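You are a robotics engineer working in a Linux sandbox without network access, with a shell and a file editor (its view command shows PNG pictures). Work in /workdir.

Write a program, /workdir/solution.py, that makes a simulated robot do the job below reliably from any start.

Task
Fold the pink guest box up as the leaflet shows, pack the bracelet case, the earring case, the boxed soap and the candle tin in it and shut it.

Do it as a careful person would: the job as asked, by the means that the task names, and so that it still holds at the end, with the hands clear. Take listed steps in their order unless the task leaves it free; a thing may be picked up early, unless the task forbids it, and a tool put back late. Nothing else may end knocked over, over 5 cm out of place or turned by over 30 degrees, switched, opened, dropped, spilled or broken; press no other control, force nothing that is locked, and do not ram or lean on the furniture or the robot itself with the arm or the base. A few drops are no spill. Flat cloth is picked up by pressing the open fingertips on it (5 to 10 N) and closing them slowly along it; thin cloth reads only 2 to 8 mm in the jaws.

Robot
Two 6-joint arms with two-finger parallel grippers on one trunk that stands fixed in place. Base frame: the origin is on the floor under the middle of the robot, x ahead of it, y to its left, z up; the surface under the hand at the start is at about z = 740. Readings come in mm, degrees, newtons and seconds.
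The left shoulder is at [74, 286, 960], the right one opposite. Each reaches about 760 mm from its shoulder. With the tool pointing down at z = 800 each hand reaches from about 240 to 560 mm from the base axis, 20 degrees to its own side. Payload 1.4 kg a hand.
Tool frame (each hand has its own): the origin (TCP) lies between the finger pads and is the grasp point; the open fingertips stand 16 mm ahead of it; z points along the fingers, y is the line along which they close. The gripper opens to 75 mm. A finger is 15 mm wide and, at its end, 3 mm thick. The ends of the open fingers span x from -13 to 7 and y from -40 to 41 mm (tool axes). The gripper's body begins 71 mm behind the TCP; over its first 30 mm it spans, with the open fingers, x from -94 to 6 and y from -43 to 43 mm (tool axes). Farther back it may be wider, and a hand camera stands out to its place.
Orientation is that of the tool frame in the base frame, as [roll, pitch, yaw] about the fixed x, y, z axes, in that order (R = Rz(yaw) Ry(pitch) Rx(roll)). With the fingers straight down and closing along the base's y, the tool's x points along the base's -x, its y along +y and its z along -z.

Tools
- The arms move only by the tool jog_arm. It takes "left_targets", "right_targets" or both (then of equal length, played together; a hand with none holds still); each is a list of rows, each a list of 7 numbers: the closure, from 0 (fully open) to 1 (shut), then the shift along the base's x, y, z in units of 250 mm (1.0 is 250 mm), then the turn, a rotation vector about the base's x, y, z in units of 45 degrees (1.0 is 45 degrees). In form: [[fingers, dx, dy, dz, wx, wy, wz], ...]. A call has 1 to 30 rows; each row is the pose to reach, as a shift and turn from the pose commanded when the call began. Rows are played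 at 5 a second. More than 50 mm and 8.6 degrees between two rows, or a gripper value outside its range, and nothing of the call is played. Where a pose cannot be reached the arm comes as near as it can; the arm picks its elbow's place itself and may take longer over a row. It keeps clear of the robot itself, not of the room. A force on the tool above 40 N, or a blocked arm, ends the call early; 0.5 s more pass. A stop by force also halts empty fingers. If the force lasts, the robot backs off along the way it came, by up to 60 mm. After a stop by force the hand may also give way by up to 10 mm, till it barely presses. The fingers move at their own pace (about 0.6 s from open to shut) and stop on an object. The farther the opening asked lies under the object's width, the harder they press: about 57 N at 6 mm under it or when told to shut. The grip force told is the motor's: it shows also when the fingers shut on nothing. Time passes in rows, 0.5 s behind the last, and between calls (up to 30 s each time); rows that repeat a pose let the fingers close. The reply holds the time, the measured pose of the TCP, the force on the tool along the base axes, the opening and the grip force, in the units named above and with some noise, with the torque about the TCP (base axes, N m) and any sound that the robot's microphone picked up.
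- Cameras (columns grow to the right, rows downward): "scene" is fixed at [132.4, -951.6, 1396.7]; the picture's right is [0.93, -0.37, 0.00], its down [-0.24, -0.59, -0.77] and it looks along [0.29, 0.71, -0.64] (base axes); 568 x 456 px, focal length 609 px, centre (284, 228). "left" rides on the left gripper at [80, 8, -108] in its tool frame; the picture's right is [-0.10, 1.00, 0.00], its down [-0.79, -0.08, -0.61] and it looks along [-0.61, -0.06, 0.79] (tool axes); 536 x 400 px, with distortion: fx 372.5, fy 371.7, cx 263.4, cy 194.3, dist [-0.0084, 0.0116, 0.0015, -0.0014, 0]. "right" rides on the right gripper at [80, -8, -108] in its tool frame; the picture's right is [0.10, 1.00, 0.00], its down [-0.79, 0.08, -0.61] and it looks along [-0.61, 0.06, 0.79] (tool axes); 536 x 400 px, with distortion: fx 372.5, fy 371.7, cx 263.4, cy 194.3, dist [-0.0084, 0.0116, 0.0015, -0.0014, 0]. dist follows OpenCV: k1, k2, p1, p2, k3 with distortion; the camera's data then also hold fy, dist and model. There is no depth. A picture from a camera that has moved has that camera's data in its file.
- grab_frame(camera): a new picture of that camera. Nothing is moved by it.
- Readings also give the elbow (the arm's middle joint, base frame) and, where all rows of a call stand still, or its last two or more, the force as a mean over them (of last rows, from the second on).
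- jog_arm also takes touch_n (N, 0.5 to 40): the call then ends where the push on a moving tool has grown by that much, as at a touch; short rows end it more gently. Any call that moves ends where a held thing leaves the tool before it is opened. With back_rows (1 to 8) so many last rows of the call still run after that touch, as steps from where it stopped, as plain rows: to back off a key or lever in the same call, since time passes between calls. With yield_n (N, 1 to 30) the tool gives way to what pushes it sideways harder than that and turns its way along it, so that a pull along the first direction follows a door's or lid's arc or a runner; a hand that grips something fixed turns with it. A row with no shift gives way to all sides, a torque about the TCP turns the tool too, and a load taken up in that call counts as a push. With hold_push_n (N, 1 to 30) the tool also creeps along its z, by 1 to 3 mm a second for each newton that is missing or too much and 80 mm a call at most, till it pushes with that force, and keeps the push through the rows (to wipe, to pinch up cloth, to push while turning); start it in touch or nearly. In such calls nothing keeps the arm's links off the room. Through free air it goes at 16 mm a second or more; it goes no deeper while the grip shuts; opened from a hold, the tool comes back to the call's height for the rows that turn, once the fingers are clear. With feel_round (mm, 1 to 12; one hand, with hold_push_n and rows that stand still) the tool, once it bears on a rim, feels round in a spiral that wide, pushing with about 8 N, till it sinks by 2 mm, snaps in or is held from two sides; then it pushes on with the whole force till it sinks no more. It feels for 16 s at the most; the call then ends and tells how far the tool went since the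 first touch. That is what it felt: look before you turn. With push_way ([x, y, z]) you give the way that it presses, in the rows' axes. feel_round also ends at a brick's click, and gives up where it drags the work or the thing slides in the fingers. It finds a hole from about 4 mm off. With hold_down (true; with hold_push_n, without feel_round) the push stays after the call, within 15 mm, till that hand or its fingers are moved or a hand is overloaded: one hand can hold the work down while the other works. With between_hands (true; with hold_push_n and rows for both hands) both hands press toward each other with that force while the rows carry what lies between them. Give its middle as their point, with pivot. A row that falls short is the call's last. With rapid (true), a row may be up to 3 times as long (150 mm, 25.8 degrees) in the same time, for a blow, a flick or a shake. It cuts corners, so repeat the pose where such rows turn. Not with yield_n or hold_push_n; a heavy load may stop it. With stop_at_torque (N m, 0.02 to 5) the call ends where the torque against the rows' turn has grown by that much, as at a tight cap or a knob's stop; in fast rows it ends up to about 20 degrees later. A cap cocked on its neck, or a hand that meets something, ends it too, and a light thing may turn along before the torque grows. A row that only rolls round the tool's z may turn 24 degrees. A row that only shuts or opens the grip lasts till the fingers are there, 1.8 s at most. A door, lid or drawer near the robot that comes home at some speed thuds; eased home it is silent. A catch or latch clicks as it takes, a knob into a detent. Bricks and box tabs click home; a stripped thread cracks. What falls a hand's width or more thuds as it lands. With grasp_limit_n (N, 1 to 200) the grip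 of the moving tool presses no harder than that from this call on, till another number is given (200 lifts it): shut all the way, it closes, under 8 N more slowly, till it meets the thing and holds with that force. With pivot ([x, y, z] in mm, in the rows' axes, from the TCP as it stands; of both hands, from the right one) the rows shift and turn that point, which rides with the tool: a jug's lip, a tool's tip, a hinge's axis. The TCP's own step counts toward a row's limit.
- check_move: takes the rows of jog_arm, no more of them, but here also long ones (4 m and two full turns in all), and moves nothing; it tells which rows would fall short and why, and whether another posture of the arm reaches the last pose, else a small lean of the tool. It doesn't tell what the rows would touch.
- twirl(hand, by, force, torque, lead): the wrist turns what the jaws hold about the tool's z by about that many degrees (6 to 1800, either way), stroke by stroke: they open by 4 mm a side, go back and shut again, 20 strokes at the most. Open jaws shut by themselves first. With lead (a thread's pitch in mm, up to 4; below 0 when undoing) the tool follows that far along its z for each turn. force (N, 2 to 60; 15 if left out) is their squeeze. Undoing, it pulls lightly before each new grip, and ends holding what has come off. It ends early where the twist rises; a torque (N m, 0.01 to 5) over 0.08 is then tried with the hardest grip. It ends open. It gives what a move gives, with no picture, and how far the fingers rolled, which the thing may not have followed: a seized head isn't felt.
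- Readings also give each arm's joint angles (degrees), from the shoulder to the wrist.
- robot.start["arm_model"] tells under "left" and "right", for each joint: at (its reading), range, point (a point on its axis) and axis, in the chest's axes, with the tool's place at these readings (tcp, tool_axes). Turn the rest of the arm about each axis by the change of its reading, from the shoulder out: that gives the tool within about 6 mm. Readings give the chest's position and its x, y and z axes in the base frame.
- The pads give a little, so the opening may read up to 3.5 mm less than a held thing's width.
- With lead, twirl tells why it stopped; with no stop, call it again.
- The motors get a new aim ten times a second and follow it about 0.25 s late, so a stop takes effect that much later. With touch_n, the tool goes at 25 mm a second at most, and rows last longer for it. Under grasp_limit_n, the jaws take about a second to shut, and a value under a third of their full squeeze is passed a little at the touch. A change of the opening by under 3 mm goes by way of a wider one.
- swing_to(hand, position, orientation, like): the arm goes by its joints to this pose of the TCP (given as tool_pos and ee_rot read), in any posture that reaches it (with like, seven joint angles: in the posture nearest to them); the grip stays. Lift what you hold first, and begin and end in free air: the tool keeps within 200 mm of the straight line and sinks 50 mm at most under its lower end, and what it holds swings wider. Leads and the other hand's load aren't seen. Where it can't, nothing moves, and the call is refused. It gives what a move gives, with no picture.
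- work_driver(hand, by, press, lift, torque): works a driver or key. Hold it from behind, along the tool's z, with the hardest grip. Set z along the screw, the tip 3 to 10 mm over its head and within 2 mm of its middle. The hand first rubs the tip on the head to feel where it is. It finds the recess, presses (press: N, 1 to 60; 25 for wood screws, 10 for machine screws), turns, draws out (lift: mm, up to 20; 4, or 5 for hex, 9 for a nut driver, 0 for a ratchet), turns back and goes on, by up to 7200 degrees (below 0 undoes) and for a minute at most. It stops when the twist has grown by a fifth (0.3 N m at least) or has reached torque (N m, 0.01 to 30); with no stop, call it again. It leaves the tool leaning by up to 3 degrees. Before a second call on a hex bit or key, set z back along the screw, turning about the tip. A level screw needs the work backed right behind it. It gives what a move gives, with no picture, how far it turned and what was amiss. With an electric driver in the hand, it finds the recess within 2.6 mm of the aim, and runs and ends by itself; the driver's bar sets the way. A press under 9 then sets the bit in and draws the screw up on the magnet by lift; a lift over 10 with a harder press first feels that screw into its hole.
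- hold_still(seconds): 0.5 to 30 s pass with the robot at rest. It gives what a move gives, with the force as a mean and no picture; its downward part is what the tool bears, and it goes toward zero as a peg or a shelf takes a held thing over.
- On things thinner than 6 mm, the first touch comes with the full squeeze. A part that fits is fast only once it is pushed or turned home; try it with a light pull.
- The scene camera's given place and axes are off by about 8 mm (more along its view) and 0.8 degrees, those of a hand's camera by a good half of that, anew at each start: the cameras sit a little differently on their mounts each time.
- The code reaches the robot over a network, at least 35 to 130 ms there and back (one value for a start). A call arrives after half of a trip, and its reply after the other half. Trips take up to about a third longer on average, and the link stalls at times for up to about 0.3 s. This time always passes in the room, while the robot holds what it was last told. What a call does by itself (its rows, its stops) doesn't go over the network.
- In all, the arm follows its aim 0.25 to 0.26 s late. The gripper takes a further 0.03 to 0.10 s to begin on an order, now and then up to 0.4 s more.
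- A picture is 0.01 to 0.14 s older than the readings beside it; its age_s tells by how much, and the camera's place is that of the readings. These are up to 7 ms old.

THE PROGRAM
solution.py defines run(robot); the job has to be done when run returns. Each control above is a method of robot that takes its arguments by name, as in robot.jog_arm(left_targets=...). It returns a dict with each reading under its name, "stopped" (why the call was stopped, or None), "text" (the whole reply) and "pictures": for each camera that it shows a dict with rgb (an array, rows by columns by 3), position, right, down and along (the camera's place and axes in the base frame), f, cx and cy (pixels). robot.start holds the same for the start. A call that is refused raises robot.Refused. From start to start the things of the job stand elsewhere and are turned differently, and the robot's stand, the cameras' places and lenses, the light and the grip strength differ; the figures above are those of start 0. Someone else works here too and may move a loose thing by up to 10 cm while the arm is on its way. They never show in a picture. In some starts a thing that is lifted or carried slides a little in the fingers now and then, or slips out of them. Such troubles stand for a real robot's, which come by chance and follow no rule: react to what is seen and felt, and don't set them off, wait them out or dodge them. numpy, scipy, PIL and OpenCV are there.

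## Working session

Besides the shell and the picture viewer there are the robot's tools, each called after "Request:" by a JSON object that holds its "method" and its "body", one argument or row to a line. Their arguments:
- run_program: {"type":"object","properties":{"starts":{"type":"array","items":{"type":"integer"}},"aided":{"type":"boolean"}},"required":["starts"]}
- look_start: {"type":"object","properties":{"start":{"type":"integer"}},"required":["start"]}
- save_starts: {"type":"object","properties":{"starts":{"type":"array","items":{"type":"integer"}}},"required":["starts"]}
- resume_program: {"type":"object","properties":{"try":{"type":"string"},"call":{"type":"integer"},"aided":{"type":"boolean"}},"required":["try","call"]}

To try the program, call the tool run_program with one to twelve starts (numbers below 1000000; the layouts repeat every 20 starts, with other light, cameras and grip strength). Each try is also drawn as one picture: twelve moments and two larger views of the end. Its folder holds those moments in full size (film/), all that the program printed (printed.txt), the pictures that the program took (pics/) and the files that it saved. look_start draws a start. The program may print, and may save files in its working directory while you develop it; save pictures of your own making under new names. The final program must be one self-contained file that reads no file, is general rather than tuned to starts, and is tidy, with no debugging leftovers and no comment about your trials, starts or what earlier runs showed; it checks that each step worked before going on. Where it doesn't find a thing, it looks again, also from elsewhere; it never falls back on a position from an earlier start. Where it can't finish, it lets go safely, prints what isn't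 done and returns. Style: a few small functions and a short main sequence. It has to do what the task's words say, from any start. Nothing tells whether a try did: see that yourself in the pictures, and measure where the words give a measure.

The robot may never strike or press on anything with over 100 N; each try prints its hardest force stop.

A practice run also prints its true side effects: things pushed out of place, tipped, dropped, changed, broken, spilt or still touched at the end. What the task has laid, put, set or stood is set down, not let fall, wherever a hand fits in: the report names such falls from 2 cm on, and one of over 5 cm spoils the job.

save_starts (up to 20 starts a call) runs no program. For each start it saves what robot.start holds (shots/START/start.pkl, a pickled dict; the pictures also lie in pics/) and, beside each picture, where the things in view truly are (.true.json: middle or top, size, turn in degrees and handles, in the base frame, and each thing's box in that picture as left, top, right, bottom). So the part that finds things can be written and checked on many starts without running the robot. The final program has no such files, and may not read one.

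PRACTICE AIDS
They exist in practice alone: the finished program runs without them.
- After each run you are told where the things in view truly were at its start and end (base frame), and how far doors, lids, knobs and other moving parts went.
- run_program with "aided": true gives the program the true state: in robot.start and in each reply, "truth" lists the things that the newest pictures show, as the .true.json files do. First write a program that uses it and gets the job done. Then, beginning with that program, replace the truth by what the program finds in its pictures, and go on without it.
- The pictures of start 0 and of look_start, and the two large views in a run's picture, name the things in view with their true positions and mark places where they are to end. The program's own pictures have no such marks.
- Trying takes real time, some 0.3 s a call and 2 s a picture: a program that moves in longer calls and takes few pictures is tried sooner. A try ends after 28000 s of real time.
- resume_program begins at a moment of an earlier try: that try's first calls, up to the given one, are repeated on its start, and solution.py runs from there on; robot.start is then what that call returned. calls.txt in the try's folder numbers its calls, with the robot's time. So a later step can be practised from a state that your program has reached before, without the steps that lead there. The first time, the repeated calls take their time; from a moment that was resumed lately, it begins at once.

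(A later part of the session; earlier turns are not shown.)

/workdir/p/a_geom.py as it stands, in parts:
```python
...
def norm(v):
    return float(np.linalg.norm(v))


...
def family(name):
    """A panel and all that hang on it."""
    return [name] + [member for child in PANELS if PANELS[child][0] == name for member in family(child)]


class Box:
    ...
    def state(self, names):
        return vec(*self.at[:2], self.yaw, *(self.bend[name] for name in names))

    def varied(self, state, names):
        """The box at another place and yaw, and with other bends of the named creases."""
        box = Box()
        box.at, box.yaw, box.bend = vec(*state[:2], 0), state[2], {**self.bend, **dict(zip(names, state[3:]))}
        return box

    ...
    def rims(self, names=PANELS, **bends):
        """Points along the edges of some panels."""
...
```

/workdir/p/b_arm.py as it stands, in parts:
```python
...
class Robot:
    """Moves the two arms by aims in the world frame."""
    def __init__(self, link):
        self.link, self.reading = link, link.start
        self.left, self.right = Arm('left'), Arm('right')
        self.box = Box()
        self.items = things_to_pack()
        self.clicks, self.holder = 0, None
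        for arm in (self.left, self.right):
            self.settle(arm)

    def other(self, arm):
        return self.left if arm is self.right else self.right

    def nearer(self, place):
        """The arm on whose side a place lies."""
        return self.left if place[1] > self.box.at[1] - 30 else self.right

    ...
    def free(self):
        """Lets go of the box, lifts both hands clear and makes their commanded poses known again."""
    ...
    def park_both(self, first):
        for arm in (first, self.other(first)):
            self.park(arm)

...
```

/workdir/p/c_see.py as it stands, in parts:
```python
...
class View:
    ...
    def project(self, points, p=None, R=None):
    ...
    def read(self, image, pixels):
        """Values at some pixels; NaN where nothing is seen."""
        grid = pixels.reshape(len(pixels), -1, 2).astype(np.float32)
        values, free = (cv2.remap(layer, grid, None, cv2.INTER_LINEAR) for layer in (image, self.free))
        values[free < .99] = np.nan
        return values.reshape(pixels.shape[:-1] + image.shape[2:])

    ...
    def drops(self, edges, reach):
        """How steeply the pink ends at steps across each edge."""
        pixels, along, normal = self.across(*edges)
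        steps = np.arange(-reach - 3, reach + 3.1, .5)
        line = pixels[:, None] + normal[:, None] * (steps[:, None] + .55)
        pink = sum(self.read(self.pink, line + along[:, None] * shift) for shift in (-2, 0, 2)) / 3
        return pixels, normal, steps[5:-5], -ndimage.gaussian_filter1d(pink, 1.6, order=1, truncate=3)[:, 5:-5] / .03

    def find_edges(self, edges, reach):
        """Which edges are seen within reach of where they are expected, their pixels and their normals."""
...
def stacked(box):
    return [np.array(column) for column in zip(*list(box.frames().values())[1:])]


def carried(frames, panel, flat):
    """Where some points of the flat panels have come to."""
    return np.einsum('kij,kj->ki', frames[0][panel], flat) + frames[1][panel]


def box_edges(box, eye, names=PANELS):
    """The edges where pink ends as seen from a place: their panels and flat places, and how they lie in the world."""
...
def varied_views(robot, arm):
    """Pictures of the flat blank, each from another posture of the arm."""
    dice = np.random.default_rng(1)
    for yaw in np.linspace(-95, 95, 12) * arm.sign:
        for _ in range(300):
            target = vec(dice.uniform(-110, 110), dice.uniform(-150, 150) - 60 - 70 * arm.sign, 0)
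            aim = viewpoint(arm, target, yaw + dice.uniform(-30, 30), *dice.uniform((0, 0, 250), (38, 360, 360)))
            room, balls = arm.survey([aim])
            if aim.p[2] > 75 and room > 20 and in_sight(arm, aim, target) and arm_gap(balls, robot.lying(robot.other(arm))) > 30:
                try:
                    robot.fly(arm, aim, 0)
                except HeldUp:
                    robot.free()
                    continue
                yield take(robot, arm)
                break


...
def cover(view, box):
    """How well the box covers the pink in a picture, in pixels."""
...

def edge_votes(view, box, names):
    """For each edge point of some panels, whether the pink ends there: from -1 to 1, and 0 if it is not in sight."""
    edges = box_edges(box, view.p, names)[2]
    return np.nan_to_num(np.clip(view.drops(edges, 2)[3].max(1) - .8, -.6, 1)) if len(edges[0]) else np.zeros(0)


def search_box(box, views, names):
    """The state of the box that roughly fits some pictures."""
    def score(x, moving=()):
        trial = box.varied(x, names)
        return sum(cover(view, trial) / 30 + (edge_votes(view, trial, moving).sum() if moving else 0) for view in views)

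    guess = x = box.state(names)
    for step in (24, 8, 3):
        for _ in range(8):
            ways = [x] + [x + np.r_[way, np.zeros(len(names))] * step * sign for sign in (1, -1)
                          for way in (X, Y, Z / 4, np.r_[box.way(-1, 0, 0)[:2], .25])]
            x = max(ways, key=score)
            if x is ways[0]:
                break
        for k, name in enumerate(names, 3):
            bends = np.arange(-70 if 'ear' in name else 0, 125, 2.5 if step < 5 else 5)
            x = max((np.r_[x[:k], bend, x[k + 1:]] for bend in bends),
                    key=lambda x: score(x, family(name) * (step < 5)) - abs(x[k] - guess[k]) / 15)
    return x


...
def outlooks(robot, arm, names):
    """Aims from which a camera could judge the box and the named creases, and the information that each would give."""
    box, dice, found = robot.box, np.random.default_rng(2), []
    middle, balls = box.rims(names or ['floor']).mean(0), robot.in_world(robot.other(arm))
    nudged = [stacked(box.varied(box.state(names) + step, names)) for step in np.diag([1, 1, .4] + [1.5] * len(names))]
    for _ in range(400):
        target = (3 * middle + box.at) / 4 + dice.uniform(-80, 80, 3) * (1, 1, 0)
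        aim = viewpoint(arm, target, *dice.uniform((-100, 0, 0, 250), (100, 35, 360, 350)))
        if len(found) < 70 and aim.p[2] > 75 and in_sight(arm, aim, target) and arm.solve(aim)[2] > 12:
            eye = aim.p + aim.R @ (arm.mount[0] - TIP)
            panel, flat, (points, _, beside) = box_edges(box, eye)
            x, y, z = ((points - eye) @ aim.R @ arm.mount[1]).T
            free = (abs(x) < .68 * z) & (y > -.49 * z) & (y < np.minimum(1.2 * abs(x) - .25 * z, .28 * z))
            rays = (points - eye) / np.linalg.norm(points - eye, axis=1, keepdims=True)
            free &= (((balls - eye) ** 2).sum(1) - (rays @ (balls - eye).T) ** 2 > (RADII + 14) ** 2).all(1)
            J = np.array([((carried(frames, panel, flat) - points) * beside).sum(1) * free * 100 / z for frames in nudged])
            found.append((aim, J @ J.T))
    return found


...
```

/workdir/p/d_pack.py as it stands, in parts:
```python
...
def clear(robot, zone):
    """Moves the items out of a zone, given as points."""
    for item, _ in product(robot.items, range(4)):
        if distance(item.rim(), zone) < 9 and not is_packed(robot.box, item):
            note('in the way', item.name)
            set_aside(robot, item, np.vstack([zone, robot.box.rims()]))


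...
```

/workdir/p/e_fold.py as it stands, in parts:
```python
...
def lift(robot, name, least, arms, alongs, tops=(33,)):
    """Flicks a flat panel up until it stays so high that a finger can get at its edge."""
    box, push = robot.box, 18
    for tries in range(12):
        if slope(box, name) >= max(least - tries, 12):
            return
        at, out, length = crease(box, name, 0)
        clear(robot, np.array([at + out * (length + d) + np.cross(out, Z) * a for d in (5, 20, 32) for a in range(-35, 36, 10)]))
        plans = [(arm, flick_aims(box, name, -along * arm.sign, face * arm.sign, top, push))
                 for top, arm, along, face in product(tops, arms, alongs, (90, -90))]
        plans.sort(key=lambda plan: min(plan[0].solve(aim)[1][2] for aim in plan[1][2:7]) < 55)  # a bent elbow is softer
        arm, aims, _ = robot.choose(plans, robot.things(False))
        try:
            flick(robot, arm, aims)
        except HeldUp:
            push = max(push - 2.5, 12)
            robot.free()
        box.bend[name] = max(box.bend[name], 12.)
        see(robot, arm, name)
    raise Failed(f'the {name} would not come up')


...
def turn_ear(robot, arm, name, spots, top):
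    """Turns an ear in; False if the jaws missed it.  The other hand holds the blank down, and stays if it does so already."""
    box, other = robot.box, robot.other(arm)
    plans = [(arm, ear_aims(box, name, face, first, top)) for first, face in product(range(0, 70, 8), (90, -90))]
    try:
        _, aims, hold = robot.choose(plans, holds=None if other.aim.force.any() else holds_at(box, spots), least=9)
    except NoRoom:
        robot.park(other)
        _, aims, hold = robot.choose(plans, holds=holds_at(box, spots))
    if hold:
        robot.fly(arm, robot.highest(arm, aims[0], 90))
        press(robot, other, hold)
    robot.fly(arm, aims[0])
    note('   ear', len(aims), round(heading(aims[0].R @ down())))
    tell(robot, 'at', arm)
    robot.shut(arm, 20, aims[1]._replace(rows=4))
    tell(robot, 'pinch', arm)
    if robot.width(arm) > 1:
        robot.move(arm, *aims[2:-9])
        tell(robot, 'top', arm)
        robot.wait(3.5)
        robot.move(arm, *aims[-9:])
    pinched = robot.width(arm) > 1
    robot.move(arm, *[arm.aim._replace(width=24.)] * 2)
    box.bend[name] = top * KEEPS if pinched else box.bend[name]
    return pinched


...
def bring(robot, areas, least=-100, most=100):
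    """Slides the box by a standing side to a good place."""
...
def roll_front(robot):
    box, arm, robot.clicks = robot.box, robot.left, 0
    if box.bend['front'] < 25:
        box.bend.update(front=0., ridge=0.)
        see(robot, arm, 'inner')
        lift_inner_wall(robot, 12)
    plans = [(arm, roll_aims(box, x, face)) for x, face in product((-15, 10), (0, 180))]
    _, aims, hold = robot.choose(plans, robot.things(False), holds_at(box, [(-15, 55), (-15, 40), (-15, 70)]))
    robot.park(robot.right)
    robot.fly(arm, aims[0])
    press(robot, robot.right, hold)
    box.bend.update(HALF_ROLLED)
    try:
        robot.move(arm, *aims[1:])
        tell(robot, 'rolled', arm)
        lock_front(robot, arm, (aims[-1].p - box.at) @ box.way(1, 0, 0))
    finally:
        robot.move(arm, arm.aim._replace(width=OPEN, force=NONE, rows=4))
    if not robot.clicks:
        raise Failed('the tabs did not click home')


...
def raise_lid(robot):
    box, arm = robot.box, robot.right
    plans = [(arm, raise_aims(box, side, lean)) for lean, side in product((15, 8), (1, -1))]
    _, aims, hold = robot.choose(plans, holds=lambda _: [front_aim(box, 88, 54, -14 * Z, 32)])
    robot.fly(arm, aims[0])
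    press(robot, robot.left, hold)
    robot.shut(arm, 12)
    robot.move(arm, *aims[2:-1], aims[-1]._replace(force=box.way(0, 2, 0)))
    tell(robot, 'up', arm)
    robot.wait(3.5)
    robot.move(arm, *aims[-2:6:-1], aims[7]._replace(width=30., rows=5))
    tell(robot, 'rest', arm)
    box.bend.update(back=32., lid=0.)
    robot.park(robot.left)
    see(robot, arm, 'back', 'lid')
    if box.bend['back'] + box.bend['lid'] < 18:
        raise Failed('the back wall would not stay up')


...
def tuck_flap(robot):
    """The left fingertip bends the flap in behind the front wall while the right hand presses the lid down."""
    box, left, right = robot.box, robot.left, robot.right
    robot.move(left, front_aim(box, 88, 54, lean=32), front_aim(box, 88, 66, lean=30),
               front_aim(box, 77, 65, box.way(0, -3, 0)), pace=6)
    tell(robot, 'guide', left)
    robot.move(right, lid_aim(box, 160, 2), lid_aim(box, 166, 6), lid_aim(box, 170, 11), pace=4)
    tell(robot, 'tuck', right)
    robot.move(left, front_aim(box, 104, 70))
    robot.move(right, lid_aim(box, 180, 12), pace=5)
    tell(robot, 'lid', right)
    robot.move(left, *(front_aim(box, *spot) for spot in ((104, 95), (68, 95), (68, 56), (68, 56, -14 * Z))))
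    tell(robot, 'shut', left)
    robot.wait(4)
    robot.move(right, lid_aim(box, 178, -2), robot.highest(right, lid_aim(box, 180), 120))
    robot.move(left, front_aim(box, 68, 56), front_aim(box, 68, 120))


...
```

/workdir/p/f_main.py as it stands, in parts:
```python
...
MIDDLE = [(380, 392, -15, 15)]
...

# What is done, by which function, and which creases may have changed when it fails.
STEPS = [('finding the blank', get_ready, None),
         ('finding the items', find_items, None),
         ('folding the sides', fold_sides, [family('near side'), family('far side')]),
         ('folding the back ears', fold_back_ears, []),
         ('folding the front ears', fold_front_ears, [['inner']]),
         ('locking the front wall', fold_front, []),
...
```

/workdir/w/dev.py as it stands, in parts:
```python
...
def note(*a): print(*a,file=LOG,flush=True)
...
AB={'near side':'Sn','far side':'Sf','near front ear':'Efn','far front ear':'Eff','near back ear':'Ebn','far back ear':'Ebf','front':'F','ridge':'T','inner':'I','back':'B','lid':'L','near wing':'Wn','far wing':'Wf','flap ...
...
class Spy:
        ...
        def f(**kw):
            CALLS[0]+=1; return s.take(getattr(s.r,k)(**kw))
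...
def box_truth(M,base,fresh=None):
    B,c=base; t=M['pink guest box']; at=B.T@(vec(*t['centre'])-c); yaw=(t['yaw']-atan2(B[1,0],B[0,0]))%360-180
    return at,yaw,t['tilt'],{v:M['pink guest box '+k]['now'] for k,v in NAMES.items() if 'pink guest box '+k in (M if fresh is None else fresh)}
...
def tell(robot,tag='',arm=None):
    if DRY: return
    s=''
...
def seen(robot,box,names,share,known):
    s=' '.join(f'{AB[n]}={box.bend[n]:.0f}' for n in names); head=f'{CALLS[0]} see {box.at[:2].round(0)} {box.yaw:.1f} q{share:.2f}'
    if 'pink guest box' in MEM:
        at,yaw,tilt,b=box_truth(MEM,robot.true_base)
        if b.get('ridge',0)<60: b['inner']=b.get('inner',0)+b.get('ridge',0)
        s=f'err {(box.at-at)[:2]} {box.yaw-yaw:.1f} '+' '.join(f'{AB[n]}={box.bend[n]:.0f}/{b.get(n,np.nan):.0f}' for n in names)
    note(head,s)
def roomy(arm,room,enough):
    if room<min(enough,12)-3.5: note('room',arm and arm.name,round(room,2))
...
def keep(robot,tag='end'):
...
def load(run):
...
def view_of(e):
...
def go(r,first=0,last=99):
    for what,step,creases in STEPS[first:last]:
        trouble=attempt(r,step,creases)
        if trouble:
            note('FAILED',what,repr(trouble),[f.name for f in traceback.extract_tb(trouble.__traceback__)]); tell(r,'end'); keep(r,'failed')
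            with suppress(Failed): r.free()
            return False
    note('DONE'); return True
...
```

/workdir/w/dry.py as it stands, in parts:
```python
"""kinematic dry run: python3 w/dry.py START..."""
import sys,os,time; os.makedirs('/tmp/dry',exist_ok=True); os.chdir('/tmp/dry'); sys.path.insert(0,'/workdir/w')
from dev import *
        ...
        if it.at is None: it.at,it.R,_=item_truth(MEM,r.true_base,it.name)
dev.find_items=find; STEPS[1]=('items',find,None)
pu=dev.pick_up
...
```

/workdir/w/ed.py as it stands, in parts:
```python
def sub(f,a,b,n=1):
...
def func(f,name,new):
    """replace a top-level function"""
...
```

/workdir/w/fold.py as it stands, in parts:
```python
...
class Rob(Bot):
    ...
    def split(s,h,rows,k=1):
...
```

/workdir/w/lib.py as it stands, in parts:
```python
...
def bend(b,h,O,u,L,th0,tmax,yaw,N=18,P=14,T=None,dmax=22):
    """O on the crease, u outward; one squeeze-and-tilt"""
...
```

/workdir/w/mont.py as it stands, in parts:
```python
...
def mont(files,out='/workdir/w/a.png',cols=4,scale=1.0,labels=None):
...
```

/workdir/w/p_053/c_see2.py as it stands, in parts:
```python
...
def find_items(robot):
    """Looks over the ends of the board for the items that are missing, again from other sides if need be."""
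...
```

```bash
cd /workdir; cat > /tmp/e3.py <<'E'
import sys; sys.path.insert(0,'/workdir/w')
from ed import *
func('c_see','search_box','''
def search_box(box, views, names, steps):
    """The state of the box that roughly fits some pictures, its place being sought in steps of these lengths."""
    def score(x, moving=()):
        trial = box.varied(x, names)
        return sum(cover(view, trial) / 30 + (edge_votes(view, trial, moving).sum() if moving else 0) for view in views)

    guess = x = box.state(names)
    for step in steps:
        for _ in range(8 * (step > 0)):
            ways = [x] + [x + np.r_[way, np.zeros(len(names))] * step * sign for sign in (1, -1)
                          for way in (X, Y, Z / 4, np.r_[box.way(-1, 0, 0)[:2], .25])]
            x = max(ways, key=score)
            if x is ways[0]:
                break
        for k, name in enumerate(names, 3):
            last = step == steps[-1]
            bends = np.arange(-70 if 'ear' in name else 0, 125, 2.5 if last else 5)
            x = max((np.r_[x[:k], bend, x[k + 1:]] for bend in bends),
                    key=lambda x: score(x, family(name) * last) - abs(x[k] - guess[k]) / 15)
    return x
''')
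func('c_see','fit_box','''
def refine_box(box, views, names, rough):
    """Fits the box and the named creases closely to the edges in some pictures."""
    x = prior = np.r_[rough, np.zeros(2 * len(views))]
    for reach in (8, 5, 3, 3):
        sights = []
        for view in views:
            panel, flat, edges = box_edges(box.varied(x, names), view.p)
            found, pixels, normals = view.find_edges(edges, reach)
            sights.append((view, panel[found], flat[found], pixels, normals))

        def misses(x):
            frames = stacked(box.varied(x, names))
            return np.concatenate([((view.project(carried(frames, panel, flat)) + shift - pixels) * normals).sum(1) / .7
                                   for (view, panel, flat, pixels, normals), shift
                                   in zip(sights, x[len(rough):].reshape(-1, 2))] + [[0]])

        x, _ = fit(misses, prior, np.r_[8, 8, 3, [6] * len(names), [.7] * 2 * len(views)], x)
    return box.varied(np.r_[x[:3], np.maximum(x[3:len(rough)], [-90 * ('ear' in name) - 3 for name in names])], names)


def agreement(box, views, names):
    """The share of some panels' edges that the pictures show where they should be."""
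    votes = np.concatenate([edge_votes(view, box, names) for view in views])
    return (votes > 0).sum() / ((votes != 0).sum() + len(names))


def fit_box(box, views, names):
    """Fits the box and the named creases to some pictures, from other guesses too if need be; also gives how well."""
    guesses, best = [(box, (0, 8, 3)), (box, (24, 8, 3))], (None, -1)
    if names:
        bends = (90, -30, -30) if box.bend[names[0]] < 50 else (15, 0, 0)
        guesses.append((box.varied((*box.state(()), *bends), family(names[0])), (8, 3)))
    for guess, steps in guesses:
        fitted = refine_box(guess, views, names, search_box(guess, views, names, steps))
        share, own = agreement(fitted, views, PANELS), agreement(fitted, views, names or PANELS)
        tried(fitted, names, share, own)
        best = max(best, (fitted, min(share, (share + own) / 2)), key=lambda result: result[1])
        if min(share, own) > .62:
            break
    return best
''')
sub('c_see',"    box, dice, found = robot.box, np.random.default_rng(2), []\n","    box, dice, found = robot.box, robot.dice, []\n")
sub('c_see',"    dice = np.random.default_rng(1)\n","    dice = robot.dice\n")
sub('b_arm',"""        self.clicks, self.holder = 0, None
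""","""        self.clicks, self.holder, self.dice = 0, None, np.random.default_rng(1)
        self.in_work = []  # the creases that a mishap would leave in doubt
""")
sub('e_fold',"""    box, push = robot.box, 18
""","""    box, push, robot.in_work = robot.box, 18, family(name)
""")
sub('e_fold',"""    box, arm = robot.box, robot.right
    plans = [(arm, raise_aims""","""    box, arm, robot.in_work = robot.box, robot.right, ['back', 'lid']
    plans = [(arm, raise_aims""")
sub('e_fold',"""    box, left, right = robot.box, robot.left, robot.right
    see(robot, right, 'back', 'lid')
""","""    box, left, right, robot.in_work = robot.box, robot.left, robot.right, ['back', 'lid']
    see(robot, right, 'back', 'lid')
""")
sub('e_fold',"""    box.bend.update(HALF_ROLLED)
    try:
""","""    box.bend.update(HALF_ROLLED)
    robot.in_work = ['front', 'inner']
    try:
""")
sub('e_fold',"""    box, other = robot.box, robot.other(arm)
    plans = [(arm, ear_aims""","""    box, other, robot.in_work = robot.box, robot.other(arm), [PANELS[name][0], name]
    plans = [(arm, ear_aims""")
s=open('/workdir/p/f_main.py').read()
s=s[:s.index('# What is done, by which')]+'''STEPS = [('finding the blank', get_ready),
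         ('finding the items', find_items),
         ('folding the sides', fold_sides),
         ('folding the back ears', fold_back_ears),
         ('folding the front ears', fold_front_ears),
         ('locking the front wall', fold_front),
         ('folding the wings and the flap', fold_wings_and_flap),
         ('raising the back wall', raise_lid),
         ('packing the items', pack_all),
         ('shutting the lid', shut_lid)]


def recover(robot, trouble):
    """Frees the hands and looks afresh."""
    note('RETRY', repr(trouble), [f.name for f in traceback.extract_tb(trouble.__traceback__)])
    tell(robot, 'retry')
    robot.free()
    if robot.right.card is not None:
        robot.park_both(robot.left)
        see(robot, robot.nearer(robot.box.rims(robot.in_work or ['floor']).mean(0)), *robot.in_work)
        find_items(robot)
        if isinstance(trouble, NoRoom):
            bring(robot, MIDDLE)


def attempt(robot, step):
    """Does a step, and tries again where it fails.  Gives the last trouble if it stays undone."""
    trouble, robot.in_work = None, []
    for _ in range(5):
        try:
            if trouble:
                recover(robot, trouble)
            step(robot)
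            keep(robot, step.__name__)
            return None
        except Failed as error:
            trouble = error
    return trouble


def run(link):
    robot = Robot(link)
    for number, (_, step) in enumerate(STEPS):
        trouble = attempt(robot, step)
        if trouble:
            robot.free()
            print(f'Stopped, since {trouble}.  Not done:', '; '.join(what for what, _ in STEPS[number:]))
            return
'''
open('/workdir/p/f_main.py','w').write(s)
s=open('/workdir/w/dev.py').read()
s=s.replace("for what,step,creases in STEPS[first:last]:\n        trouble=attempt(r,step,creases)","for what,step in STEPS[first:last]:\n        trouble=attempt(r,step)")
s=s.replace("def roomy(","TRIED=[]\ndef tried(box,names,share,own): TRIED.append((box.state(names),share,own))\ndef roomy(")
s=s.replace("    note(head,s)\n","    note(head,s,'own',' '.join(f'{t[1]:.2f}/{t[2]:.2f}' for t in TRIED)); TRIED.clear()\n")
open('/workdir/w/dev.py','w').write(s)
s=open('/workdir/w/dry.py').read(); open('/workdir/w/dry.py','w').write(s.replace("('items',find,None)","('items',find)"))
E
python3 /tmp/e3.py
cat > w/t43.py <<'E'
"""replay see fits: t43.py OUT RUN..."""
import sys,os; os.makedirs('/tmp/x',exist_ok=True); os.chdir('/tmp/x'); sys.path.insert(0,'/workdir/w')
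from dev import *
out=[]
for run in sys.argv[2:]:
    groups=[]
    for e in load(run):
        if e['tag'].startswith('see 0') and (not groups or groups[-1][-1]['tag']!=e['tag']): groups.append([])
        if e['tag'].startswith('see'): groups[-1].append(e)
    for g in groups:
        names=[n for n in g[0]['tag'][6:].split(',') if n]; box=Box(); box.at,box.yaw,box.bend=g[0]['box']
        if len(g)<2 or 'pink guest box' not in g[-1]['truth']: continue
        views=[view_of(e) for e in g[:2]]
        at,yaw,tilt,b=box_truth(g[-1]['truth'],g[-1]['true_base'])
        if b.get('ridge',0)<60: b['inner']=b.get('inner',0)+b.get('ridge',0)
        TRIED.clear(); t0=time.process_time(); fitted,share=fit_box(box,views,names)
        true=vec(*at[:2],yaw,*[b.get(n,np.nan) for n in names])
        out.append((run,g[0]['call'],names,share,fitted.state(names)-true,true,list(TRIED)))
        print(run[-3:],g[0]['call'],[AB[n] for n in names],f'{share:.2f}',fitted.state(names)-true,true[3:].round(0),' '.join(f'{t[1]:.2f}/{t[2]:.2f}' for t in TRIED),round(time.process_time()-t0,1),flush=True)
pickle.dump(out,open(sys.argv[1],'wb'))
E
(python3 w/t43.py /tmp/b1.pkl 053_start124 > /tmp/b1.txt 2>&1 &); python3 w/t43.py /tmp/b2.pkl 053_start132 053_start133 > /tmp/b2.txt 2>&1; sleep 3; cat /tmp/b1.txt /tmp/b2.txt
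```

```text
124 99 ['Sf'] 0.74 [-0.  -0.7 -0.3 -0.5] [4.] 0.74/0.95 1.0
124 109 ['Sf'] 0.76 [-0.3 -0.5 -0.  -0.6] [16.] 0.76/0.86 1.1
124 124 ['Sn', 'Efn', 'Ebn'] 0.20 [-18.1   2.3   3.1  -2.7 -50.   -7.5] [ 0. -0.  0.] 0.40/0.00 0.14/0.00 0.38/0.00 15.5
124 132 ['Sf', 'Eff', 'Ebf'] 0.75 [  0.5   0.6  -0.4 -63.1  37.4  27.6] [ 83. -19. -19.] 0.77/0.73 4.1
124 146 ['Sn', 'Efn', 'Ebn'] 0.44 [ -1.1  -0.6   0.1 -12.    1.1   5. ] [ 0. -0.  0.] 0.68/0.20 0.68/0.20 0.42/0.00 16.0
124 150 ['Sf', 'Eff', 'Ebf'] 0.87 [ 3.6  0.8  0.2  2.1  0.7 -1.2] [ 90. -35. -35.] 0.69/0.62 0.69/0.62 0.87/0.89 13.1
124 164 ['Sf'] 0.55 [ 1.  -2.2  0.3  1.3] [90.] 0.55/0.94 0.53/0.94 0.53/0.85 4.6
124 176 ['Sn', 'Efn', 'Ebn'] 0.52 [ -0.4  -0.6   0.   -0.4 -26.6   5. ] [0. 0. 0.] 0.65/0.40 0.65/0.40 0.64/0.33 17.6
124 180 ['Sf', 'Eff', 'Ebf'] 0.92 [ 1.8  0.2  0.2  1.7  0.5 -0.7] [ 90. -35. -15.] 0.92/0.94 5.3
124 215 ['Sf'] 0.66 [ 1.   0.1 -0.5  1.1] [86.] 0.66/0.91 2.1
124 222 ['Sf'] 0.53 [ 1.2  1.2 -0.2  1.3] [88.] 0.53/0.95 0.53/0.95 0.20/0.32 6.3
124 231 ['Sf'] 0.55 [2.3 1.2 0.1 1.3] [88.] 0.55/0.96 0.17/0.41 0.42/0.97 5.3
124 246 ['Sn'] 0.75 [ 0.6  1.5  0.1 -1.6] [5.] 0.75/0.96 2.5
124 256 ['Sn'] 0.73 [ 1.8 -0.3 -0.2 -0.5] [19.] 0.73/0.86 2.4
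124 268 ['Sn', 'Efn', 'Ebn'] 0.73 [ 1.4  4.4  0.2 -0.5  1.2  0.9] [ 88. -32. -32.] 0.73/0.81 5.5
124 272 ['Sf', 'Sn', 'Ebf', 'Ebn'] 0.84 [ 3.2  3.3  0.3  2.6 -0.5  0.6 -2.1] [ 88.  88. -15. -32.] 0.84/0.94 7.0
124 300 ['Sf', 'Sn'] 0.76 [ 2.6  0.7 -0.2  1.8  0.2] [90. 88.] 0.76/0.77 3.6
124 311 ['I'] 0.79 [-0.8  0.8 -0.3  0.9] [3.] 0.79/0.99 1.8
124 322 ['I'] 0.71 [-1.2  0.2 -0.4  0.4] [15.] 0.71/0.86 1.8
124 326 ['Sf', 'Sn', 'Eff', 'Efn'] 0.87 [ 0.4  0.3 -0.3  2.4  0.6  0.3  0.2] [ 72.  88. -35. -32.] 0.87/0.91 7.4
124 349 ['I'] 0.56 [-3.   0.3 -1.   0. ] [15.] 0.56/0.90 0.56/0.90 0.27/0.19 5.5
124 368 ['F'] 0.52 [ 0.  -0.6  0.4 -1. ] [90.] 0.73/0.31 0.73/0.31 0.36/0.10 6.3
124 375 ['Sf', 'Sn'] 0.69 [ 3.3  1.  -0.3  1.9  0.7] [90. 90.] 0.72/0.66 4.0
124 385 ['Wn'] 0.86 [ 0.3  1.8 -0.1 -1.2] [3.] 0.86/0.95 2.5
124 399 ['Wn'] 0.83 [0.6 1.4 0.1 1.2] [19.] 0.87/0.78 2.3
124 411 ['Wn'] 0.88 [-1.1 -0.3 -0.2  0.2] [92.] 0.89/0.87 2.6
124 418 ['Sf', 'Sn'] 0.75 [-0.3  1.4  0.4  1.6  0.2] [90. 90.] 0.77/0.73 3.7
124 428 ['Wf'] 0.39 [ 1.   1.7  0.1 -0.3] [8.] 0.50/0.28 0.50/0.28 0.50/0.28 4.9
124 440 ['Wf'] 0.48 [ 1.7  0.5 -0.4 -5. ] [20.] 0.51/0.45 0.51/0.45 0.51/0.45 5.1
124 453 ['Wf'] 0.80 [ 1.8  1.9 -0.8  1.5] [93.] 0.80/0.96 1.6
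124 460 ['Sf', 'Sn'] 0.73 [-0.3  1.1  0.1  1.7  0.2] [90. 90.] 0.75/0.72 3.8
124 471 ['P'] 0.86 [-0.3  1.4 -0.2  1.5] [7.] 0.88/0.84 1.6
124 481 ['P'] 0.88 [ 0.7  1.2 -0.3  3.5] [22.] 0.89/0.86 1.7
124 493 ['P'] 0.72 [-1.4  0.8  0.1  1.6] [69.] 0.85/0.58 0.85/0.58 0.65/0.64 5.2
124 505 ['B', 'L'] 0.82 [-1.8  2.4  0.4 -2.1  3.4] [24. -1.] 0.88/0.76 3.1
124 581 ['B', 'L'] 0.50 [-0.5  0.  -0.3 -0.4  1.2] [24. -2.] 0.72/0.28 0.72/0.28 0.52/0.10 10.2
132 99 ['Sn'] 0.50 [-1.8  0.7  0.1  1. ] [1.] 0.50/0.82 0.50/0.82 0.14/0.15 5.1
132 111 ['Sn'] 0.31 [-0.7  0.5 -0.1  2.1] [15.] 0.52/0.11 0.52/0.11 0.42/0.00 6.9
132 125 ['Sn', 'Efn', 'Ebn'] 0.73 [-0.5  0.5 -0.3 -0.6  1.4  1. ] [ 90. -36. -33.] 0.73/0.75 4.6
132 132 ['Sn'] 0.62 [-3.2  2.5 -0.2  0.6] [89.] 0.73/0.51 0.73/0.51 0.53/0.27 6.4
132 142 ['Sf'] 0.63 [-2.   1.5 -0.  -0.1] [0.] 0.63/0.69 1.6
132 152 ['Sf'] 0.72 [-1.5  1.2 -0.1  0.1] [5.] 0.72/0.82 1.5
132 162 ['Sf'] 0.59 [-1.6  1.4 -0.   0.2] [17.] 0.59/0.75 0.59/0.75 0.32/0.70 3.3
132 177 ['Sn', 'Efn', 'Ebn'] 0.39 [ 22.1  14.4  -1.6 -36.4  40.4  29.9] [ 88. -35. -33.] 0.35/0.69 0.19/0.20 0.39/0.68 13.7
132 190 ['Sn', 'Efn', 'Ebn'] 0.39 [ 22.1  14.   -1.7 -36.1  40.4  30.7] [ 88. -35. -33.] 0.34/0.68 0.18/0.20 0.39/0.67 15.9
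132 203 ['Sn', 'Efn', 'Ebn'] 0.36 [ 18.8  15.   -2.3 -34.4  37.9  33. ] [ 88. -35. -33.] 0.35/0.61 0.18/0.19 0.36/0.58 19.9
133 99 ['Sn'] 0.58 [-0.6  0.8 -0.1  1.1] [4.] 0.63/0.54 0.63/0.54 0.15/0.36 7.8
133 109 ['Sn'] 0.39 [-1.2  1.2 -0.1  1.9] [17.] 0.54/0.24 0.54/0.24 0.08/0.08 7.0
133 123 ['Sn', 'Efn', 'Ebn'] 0.79 [ 0.7 -0.1  0.3 -0.6  1.   0.8] [ 90. -36. -36.] 0.79/0.83 5.9
133 130 ['Sn'] 0.83 [-0.1  1.   0.   0.2] [89.] 0.83/0.88 2.4
133 140 ['Sf'] 0.72 [ 0.5 -0.4  0.  -0. ] [7.] 0.72/0.97 1.6
133 150 ['Sf'] 0.77 [ 0.3 -0.7  0.1  0.1] [17.] 0.77/0.92 1.6
133 161 ['Sf', 'Eff', 'Ebf'] 0.83 [ 0.9  0.4  0.2  1.2  0.6 -0.6] [ 90. -34. -31.] 0.83/0.91 5.1
133 165 ['Sf', 'Sn', 'Ebf', 'Ebn'] 0.86 [-0.3  0.9  0.3  0.6  0.2  0.2  0.2] [ 90.  89. -31. -36.] 0.86/0.91 7.5
133 208 ['I'] 0.62 [-0.3  0.4  0.3  0.6] [2.] 0.61/0.77 0.61/0.77 0.62/0.77 5.1
133 218 ['I'] 0.64 [0.6 0.2 0.5 1.9] [9.] 0.64/0.90 1.9
133 229 ['I'] 0.62 [0.9 1.3 0.2 2.3] [15.] 0.62/0.91 1.9
133 233 ['Sf', 'Sn', 'Eff', 'Efn'] 0.73 [-0.   0.   0.   1.5  0.5  1.   0.4] [ 87.  89. -34. -35.] 0.73/0.73 7.5
133 256 ['I'] 0.63 [-1.1  1.9  0.1  3.2] [15.] 0.63/0.92 1.7
133 275 ['F'] 0.61 [-0.1  0.9  0.2 -2.1] [90.] 0.78/0.43 0.78/0.43 0.38/0.00 6.3
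133 282 ['Sf', 'Sn'] 0.78 [-1.3 -1.2 -0.1  0.6  1.2] [90. 90.] 0.78/0.84 4.1
133 293 ['Wf'] 0.86 [ 0.3 -1.5 -0.3 -2.2] [2.] 0.86/0.95 1.7
133 303 ['Wf'] 0.87 [-0.6  0.2  0.  -2.3] [11.] 0.87/0.95 1.5
133 314 ['Wf'] 0.80 [-0.3 -0.2 -0.5 -3.5] [23.] 0.82/0.77 1.8
133 326 ['Wf'] 0.82 [-1.6  0.9  0.3  2.2] [96.] 0.82/0.93 1.7
133 337 ['Wn'] 0.72 [ 0.2  2.1  0.3 -0.4] [1.] 0.72/0.92 2.3
133 348 ['Wn'] 0.47 [0.9 1.3 0.  0.4] [8.] 0.65/0.28 0.65/0.28 0.65/0.28 7.4
133 358 ['Wn'] 0.67 [-0.1  1.4  0.4  1.4] [20.] 0.68/0.66 2.4
133 369 ['Wn'] 0.86 [-1.9 -1.2 -0.2  0.4] [95.] 0.90/0.83 2.4
133 379 ['P'] 0.69 [ 0.2 -0.3 -0.3  3.3] [9.] 0.81/0.58 0.81/0.58 0.66/0.15 5.3
133 391 ['P'] 0.68 [-0.   0.4 -0.4  5. ] [19.] 0.80/0.55 0.80/0.55 0.43/0.16 4.5
133 402 ['P'] 0.61 [-1.5  1.4  0.8  1.5] [69.] 0.72/0.49 0.72/0.49 0.66/0.05 4.0
133 414 ['B', 'L'] 0.88 [-1.1  2.   0.3 -2.8  4.9] [20. -2.] 0.88/0.89 2.8
133 630 [] 0.61 [-2.1 -0.9  0.5] [] 0.61/0.61 0.61/0.61 0.8
133 795 [] 0.67 [-2.  -1.1  0.5] [] 0.67/0.67 0.5
133 961 [] 0.65 [-2.3 -1.4  0.4] [] 0.65/0.65 0.3
```

```bash
cd /workdir; cat > /tmp/e4.py <<'E'
import sys; sys.path.insert(0,'/workdir/w')
from ed import *
sub('c_see','def edge_votes(view, box, names):','def edge_votes(view, box, names, reach=2):')
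sub('c_see','view.drops(edges, 2)[3]','view.drops(edges, reach)[3]')
E
python3 /tmp/e4.py; cat > w/t46.py <<'E'
import sys,os; os.chdir('/tmp/x'); sys.path.insert(0,'/workdir/w')
from dev import *
rows=[]
res=pickle.load(open('/tmp/b1.pkl','rb'))+pickle.load(open('/tmp/b2.pkl','rb'))
for run in sorted({r[0] for r in res}):
    es=[e for e in load(run) if e['tag'].startswith('see')]
    for _,call,names,share,err,true,tr in [r for r in res if r[0]==run]:
        k=[e['call'] for e in es].index(call); views=[view_of(e) for e in es[k:k+2]]; box=Box(); box.at,box.yaw,box.bend=es[k]['box']; done=[]
        for x,_,_ in tr:
            if any(norm(x-y)<1 for y in done): continue
            done.append(x); b=box.varied(x,names); e=abs(x-true); ok=e[:2].max()<5 and e[2]<1.5 and (not names or np.nanmax(e[3:])<8)
            out=[]
            for reach in (2,3.5,5):
                for nm in (PANELS,names or PANELS):
                    v=np.concatenate([edge_votes(view,b,nm,reach) for view in views]); out.append((v>0).sum()/((v!=0).sum()+len(nm)))
            rows.append((ok,out,run[-3:],call,e.round(0)))
good=np.array([r[1] for r in rows if r[0]]); np.set_printoptions(precision=2)
print(np.percentile(good,[0,5,15,50],axis=0))
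for r in rows:
    if not r[0] or min(r[1][2:4])<.62: print(r[0],np.array(r[1]),*r[2:])
E
python3 w/t46.py
```

```text
[[0.4  0.11 0.45 0.11 0.49 0.11]
 [0.51 0.28 0.54 0.3  0.55 0.4 ]
 [0.58 0.55 0.59 0.58 0.62 0.58]
 [0.73 0.84 0.78 0.86 0.8  0.87]]
False [0.4  0.   0.42 0.   0.42 0.  ] 124 124 [18.  2.  3.  3. 50.  8.]
False [0.14 0.   0.17 0.   0.18 0.  ] 124 124 [20. 28.  1. 28.  5.  0.]
False [0.38 0.   0.4  0.   0.41 0.  ] 124 124 [ 18.   2.   3. 105.  10.  30.]
False [0.77 0.73 0.79 0.77 0.81 0.8 ] 124 132 [ 1.  1.  0. 63. 37. 28.]
False [0.68 0.2  0.68 0.2  0.68 0.2 ] 124 146 [ 1.  1.  0. 12.  1.  5.]
False [0.42 0.   0.42 0.   0.45 0.  ] 124 146 [  4.   1.   1. 100.  30.  30.]
False [0.69 0.62 0.71 0.64 0.73 0.69] 124 150 [ 3.  1.  0. 83. 69. 42.]
True [0.55 0.94 0.55 0.94 0.56 0.94] 124 164 [1. 2. 0. 1.]
True [0.53 0.94 0.56 0.94 0.56 0.94] 124 164 [0. 1. 0. 0.]
True [0.4  0.86 0.45 0.94 0.49 0.97] 124 164 [3. 3. 1. 2.]
False [0.65 0.4  0.65 0.4  0.65 0.4 ] 124 176 [ 0.  1.  0.  0. 27.  5.]
False [0.64 0.33 0.65 0.36 0.65 0.36] 124 176 [ 0.  1.  0.  6. 30.  8.]
True [0.53 0.95 0.53 0.95 0.53 0.95] 124 222 [1. 1. 0. 1.]
False [0.17 0.32 0.27 0.46 0.3  0.54] 124 222 [36. 10.  6. 59.]
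True [0.55 0.96 0.55 0.96 0.55 0.96] 124 231 [2. 1. 0. 1.]
False [0.17 0.41 0.22 0.48 0.27 0.57] 124 231 [34. 39.  7. 62.]
False [0.43 0.93 0.43 0.93 0.44 0.93] 124 231 [ 8.  3.  0. 11.]
True [0.56 0.9  0.57 0.9  0.59 0.9 ] 124 349 [3. 0. 1. 0.]
False [0.27 0.19 0.28 0.19 0.31 0.21] 124 349 [ 1. 33.  1. 40.]
True [0.73 0.31 0.8  0.51 0.81 0.52] 124 368 [0. 1. 0. 1.]
False [0.37 0.03 0.38 0.04 0.39 0.06] 124 368 [ 0. 50.  1. 43.]
True [0.5  0.28 0.52 0.3  0.63 0.44] 124 428 [1. 2. 0. 0.]
True [0.51 0.45 0.6  0.78 0.67 0.82] 124 440 [2. 0. 0. 5.]
True [0.85 0.58 0.85 0.58 0.85 0.58] 124 493 [1. 1. 0. 2.]
False [0.65 0.64 0.71 0.66 0.76 0.68] 124 493 [ 2. 20.  0. 24.]
True [0.72 0.28 0.82 0.31 0.87 0.36] 124 581 [1. 0. 0. 0. 1.]
False [0.53 0.21 0.54 0.21 0.54 0.21] 124 581 [  1.   2.   0.  90. 132.]
True [0.5  0.82 0.58 0.82 0.58 0.82] 132 99 [2. 1. 0. 1.]
False [0.14 0.15 0.18 0.2  0.21 0.24] 132 99 [ 40.   4.  10. 133.]
True [0.52 0.11 0.52 0.11 0.51 0.11] 132 111 [1. 0. 0. 2.]
False [0.48 0.   0.48 0.   0.48 0.  ] 132 111 [ 0.  0.  0. 22.]
False [0.54 0.3  0.64 0.61 0.7  0.84] 132 132 [ 1.  0.  1. 15.]
True [0.59 0.75 0.59 0.75 0.59 0.76] 132 162 [2. 1. 0. 0.]
False [0.38 0.72 0.44 0.76 0.48 0.76] 132 162 [ 2.  5.  0. 56.]
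False [0.35 0.69 0.4  0.7  0.43 0.72] 132 177 [25. 13.  1. 40. 30. 27.]
False [0.19 0.2  0.24 0.23 0.34 0.52] 132 177 [ 3. 24.  0. 21. 41. 14.]
False [0.39 0.68 0.4  0.68 0.42 0.68] 132 177 [22. 14.  2. 36. 40. 30.]
False [0.34 0.68 0.39 0.69 0.41 0.69] 132 190 [26. 12.  1. 40. 30. 26.]
False [0.18 0.2  0.24 0.33 0.31 0.43] 132 190 [ 0. 18.  0. 20. 37.  1.]
False [0.39 0.67 0.39 0.67 0.41 0.67] 132 190 [22. 14.  2. 36. 40. 31.]
False [0.35 0.61 0.4  0.63 0.43 0.63] 132 203 [21.  1.  1. 38. 38. 25.]
False [0.18 0.19 0.2  0.2  0.33 0.56] 132 203 [ 7. 31.  1. 23. 40. 21.]
False [0.36 0.58 0.4  0.69 0.45 0.69] 132 203 [19. 15.  2. 34. 38. 33.]
True [0.63 0.54 0.63 0.54 0.62 0.53] 133 99 [1. 1. 0. 1.]
False [0.14 0.35 0.16 0.35 0.16 0.35] 133 99 [50.  3.  0. 67.]
True [0.54 0.24 0.54 0.24 0.54 0.24] 133 109 [1. 1. 0. 2.]
False [0.08 0.08 0.08 0.08 0.09 0.08] 133 109 [43.  3.  0. 52.]
True [0.62 0.91 0.62 0.91 0.61 0.91] 133 229 [1. 1. 0. 2.]
True [0.78 0.43 0.8  0.49 0.8  0.51] 133 275 [0. 1. 0. 2.]
False [0.35 0.   0.37 0.03 0.39 0.03] 133 275 [ 2. 49.  0. 27.]
True [0.65 0.28 0.67 0.27 0.67 0.27] 133 348 [1. 1. 0. 0.]
True [0.81 0.58 0.81 0.58 0.81 0.58] 133 379 [0. 0. 0. 3.]
False [0.66 0.15 0.67 0.16 0.67 0.15] 133 379 [ 1.  3.  0. 76.]
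True [0.8  0.55 0.81 0.55 0.81 0.55] 133 391 [0. 0. 0. 5.]
False [0.43 0.16 0.5  0.16 0.57 0.16] 133 391 [ 2. 32.  0. 90.]
True [0.72 0.49 0.76 0.51 0.77 0.52] 133 402 [2. 1. 1. 1.]
False [0.66 0.05 0.69 0.05 0.7  0.07] 133 402 [ 2.  0.  1. 19.]
```

```bash
cd /workdir; cat > w/ov.py <<'E'
"""ov.py RUN:call,call ... : views with the true box drawn"""
import sys,os; os.makedirs('/tmp/x',exist_ok=True); os.chdir('/tmp/x'); sys.path.insert(0,'/workdir/w')
from dev import *
from mont import mont
ims=[];labs=[]
for arg in sys.argv[1:]:
  run,calls=arg.split(':'); calls=list(map(int,calls.split(',')))
  for e in load(run):
    if any(c<=e['call']<=c+2 for c in calls):
        v=view_of(e); im=v.picture['rgb'].copy(); box=Box(); box.at,box.yaw,b=e['box']; box.bend.update(b)
        if 'pink guest box' in e['truth']:
            box.at,box.yaw,tilt,b=box_truth(e['truth'],e['true_base']); box.bend.update(b); box.at[2]=0
        panel,flat,edges=box_edges(box,v.p); vo=edge_votes(v,box,PANELS,3)
        for (x,y),k in zip(v.project(edges[0]),vo):
            if abs(x)<2000 and abs(y)<2000: cv2.circle(im,(int(x),int(y)),1,(0,255,0) if k>0 else (0,0,255) if k<0 else (90,90,90),-1)
        ims+=[im]; labs+=[f"{run[-3:]} {e['call']} {e['arm'][0]} {e['tag']} {(vo>0).sum()}/{(vo!=0).sum()}"]
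mont(ims[:12],cols=3,scale=1,labels=labs)
E
python3 w/ov.py 053_start132:111 053_start133:109,348 053_start124:581,428
```

```text
(no output)
```

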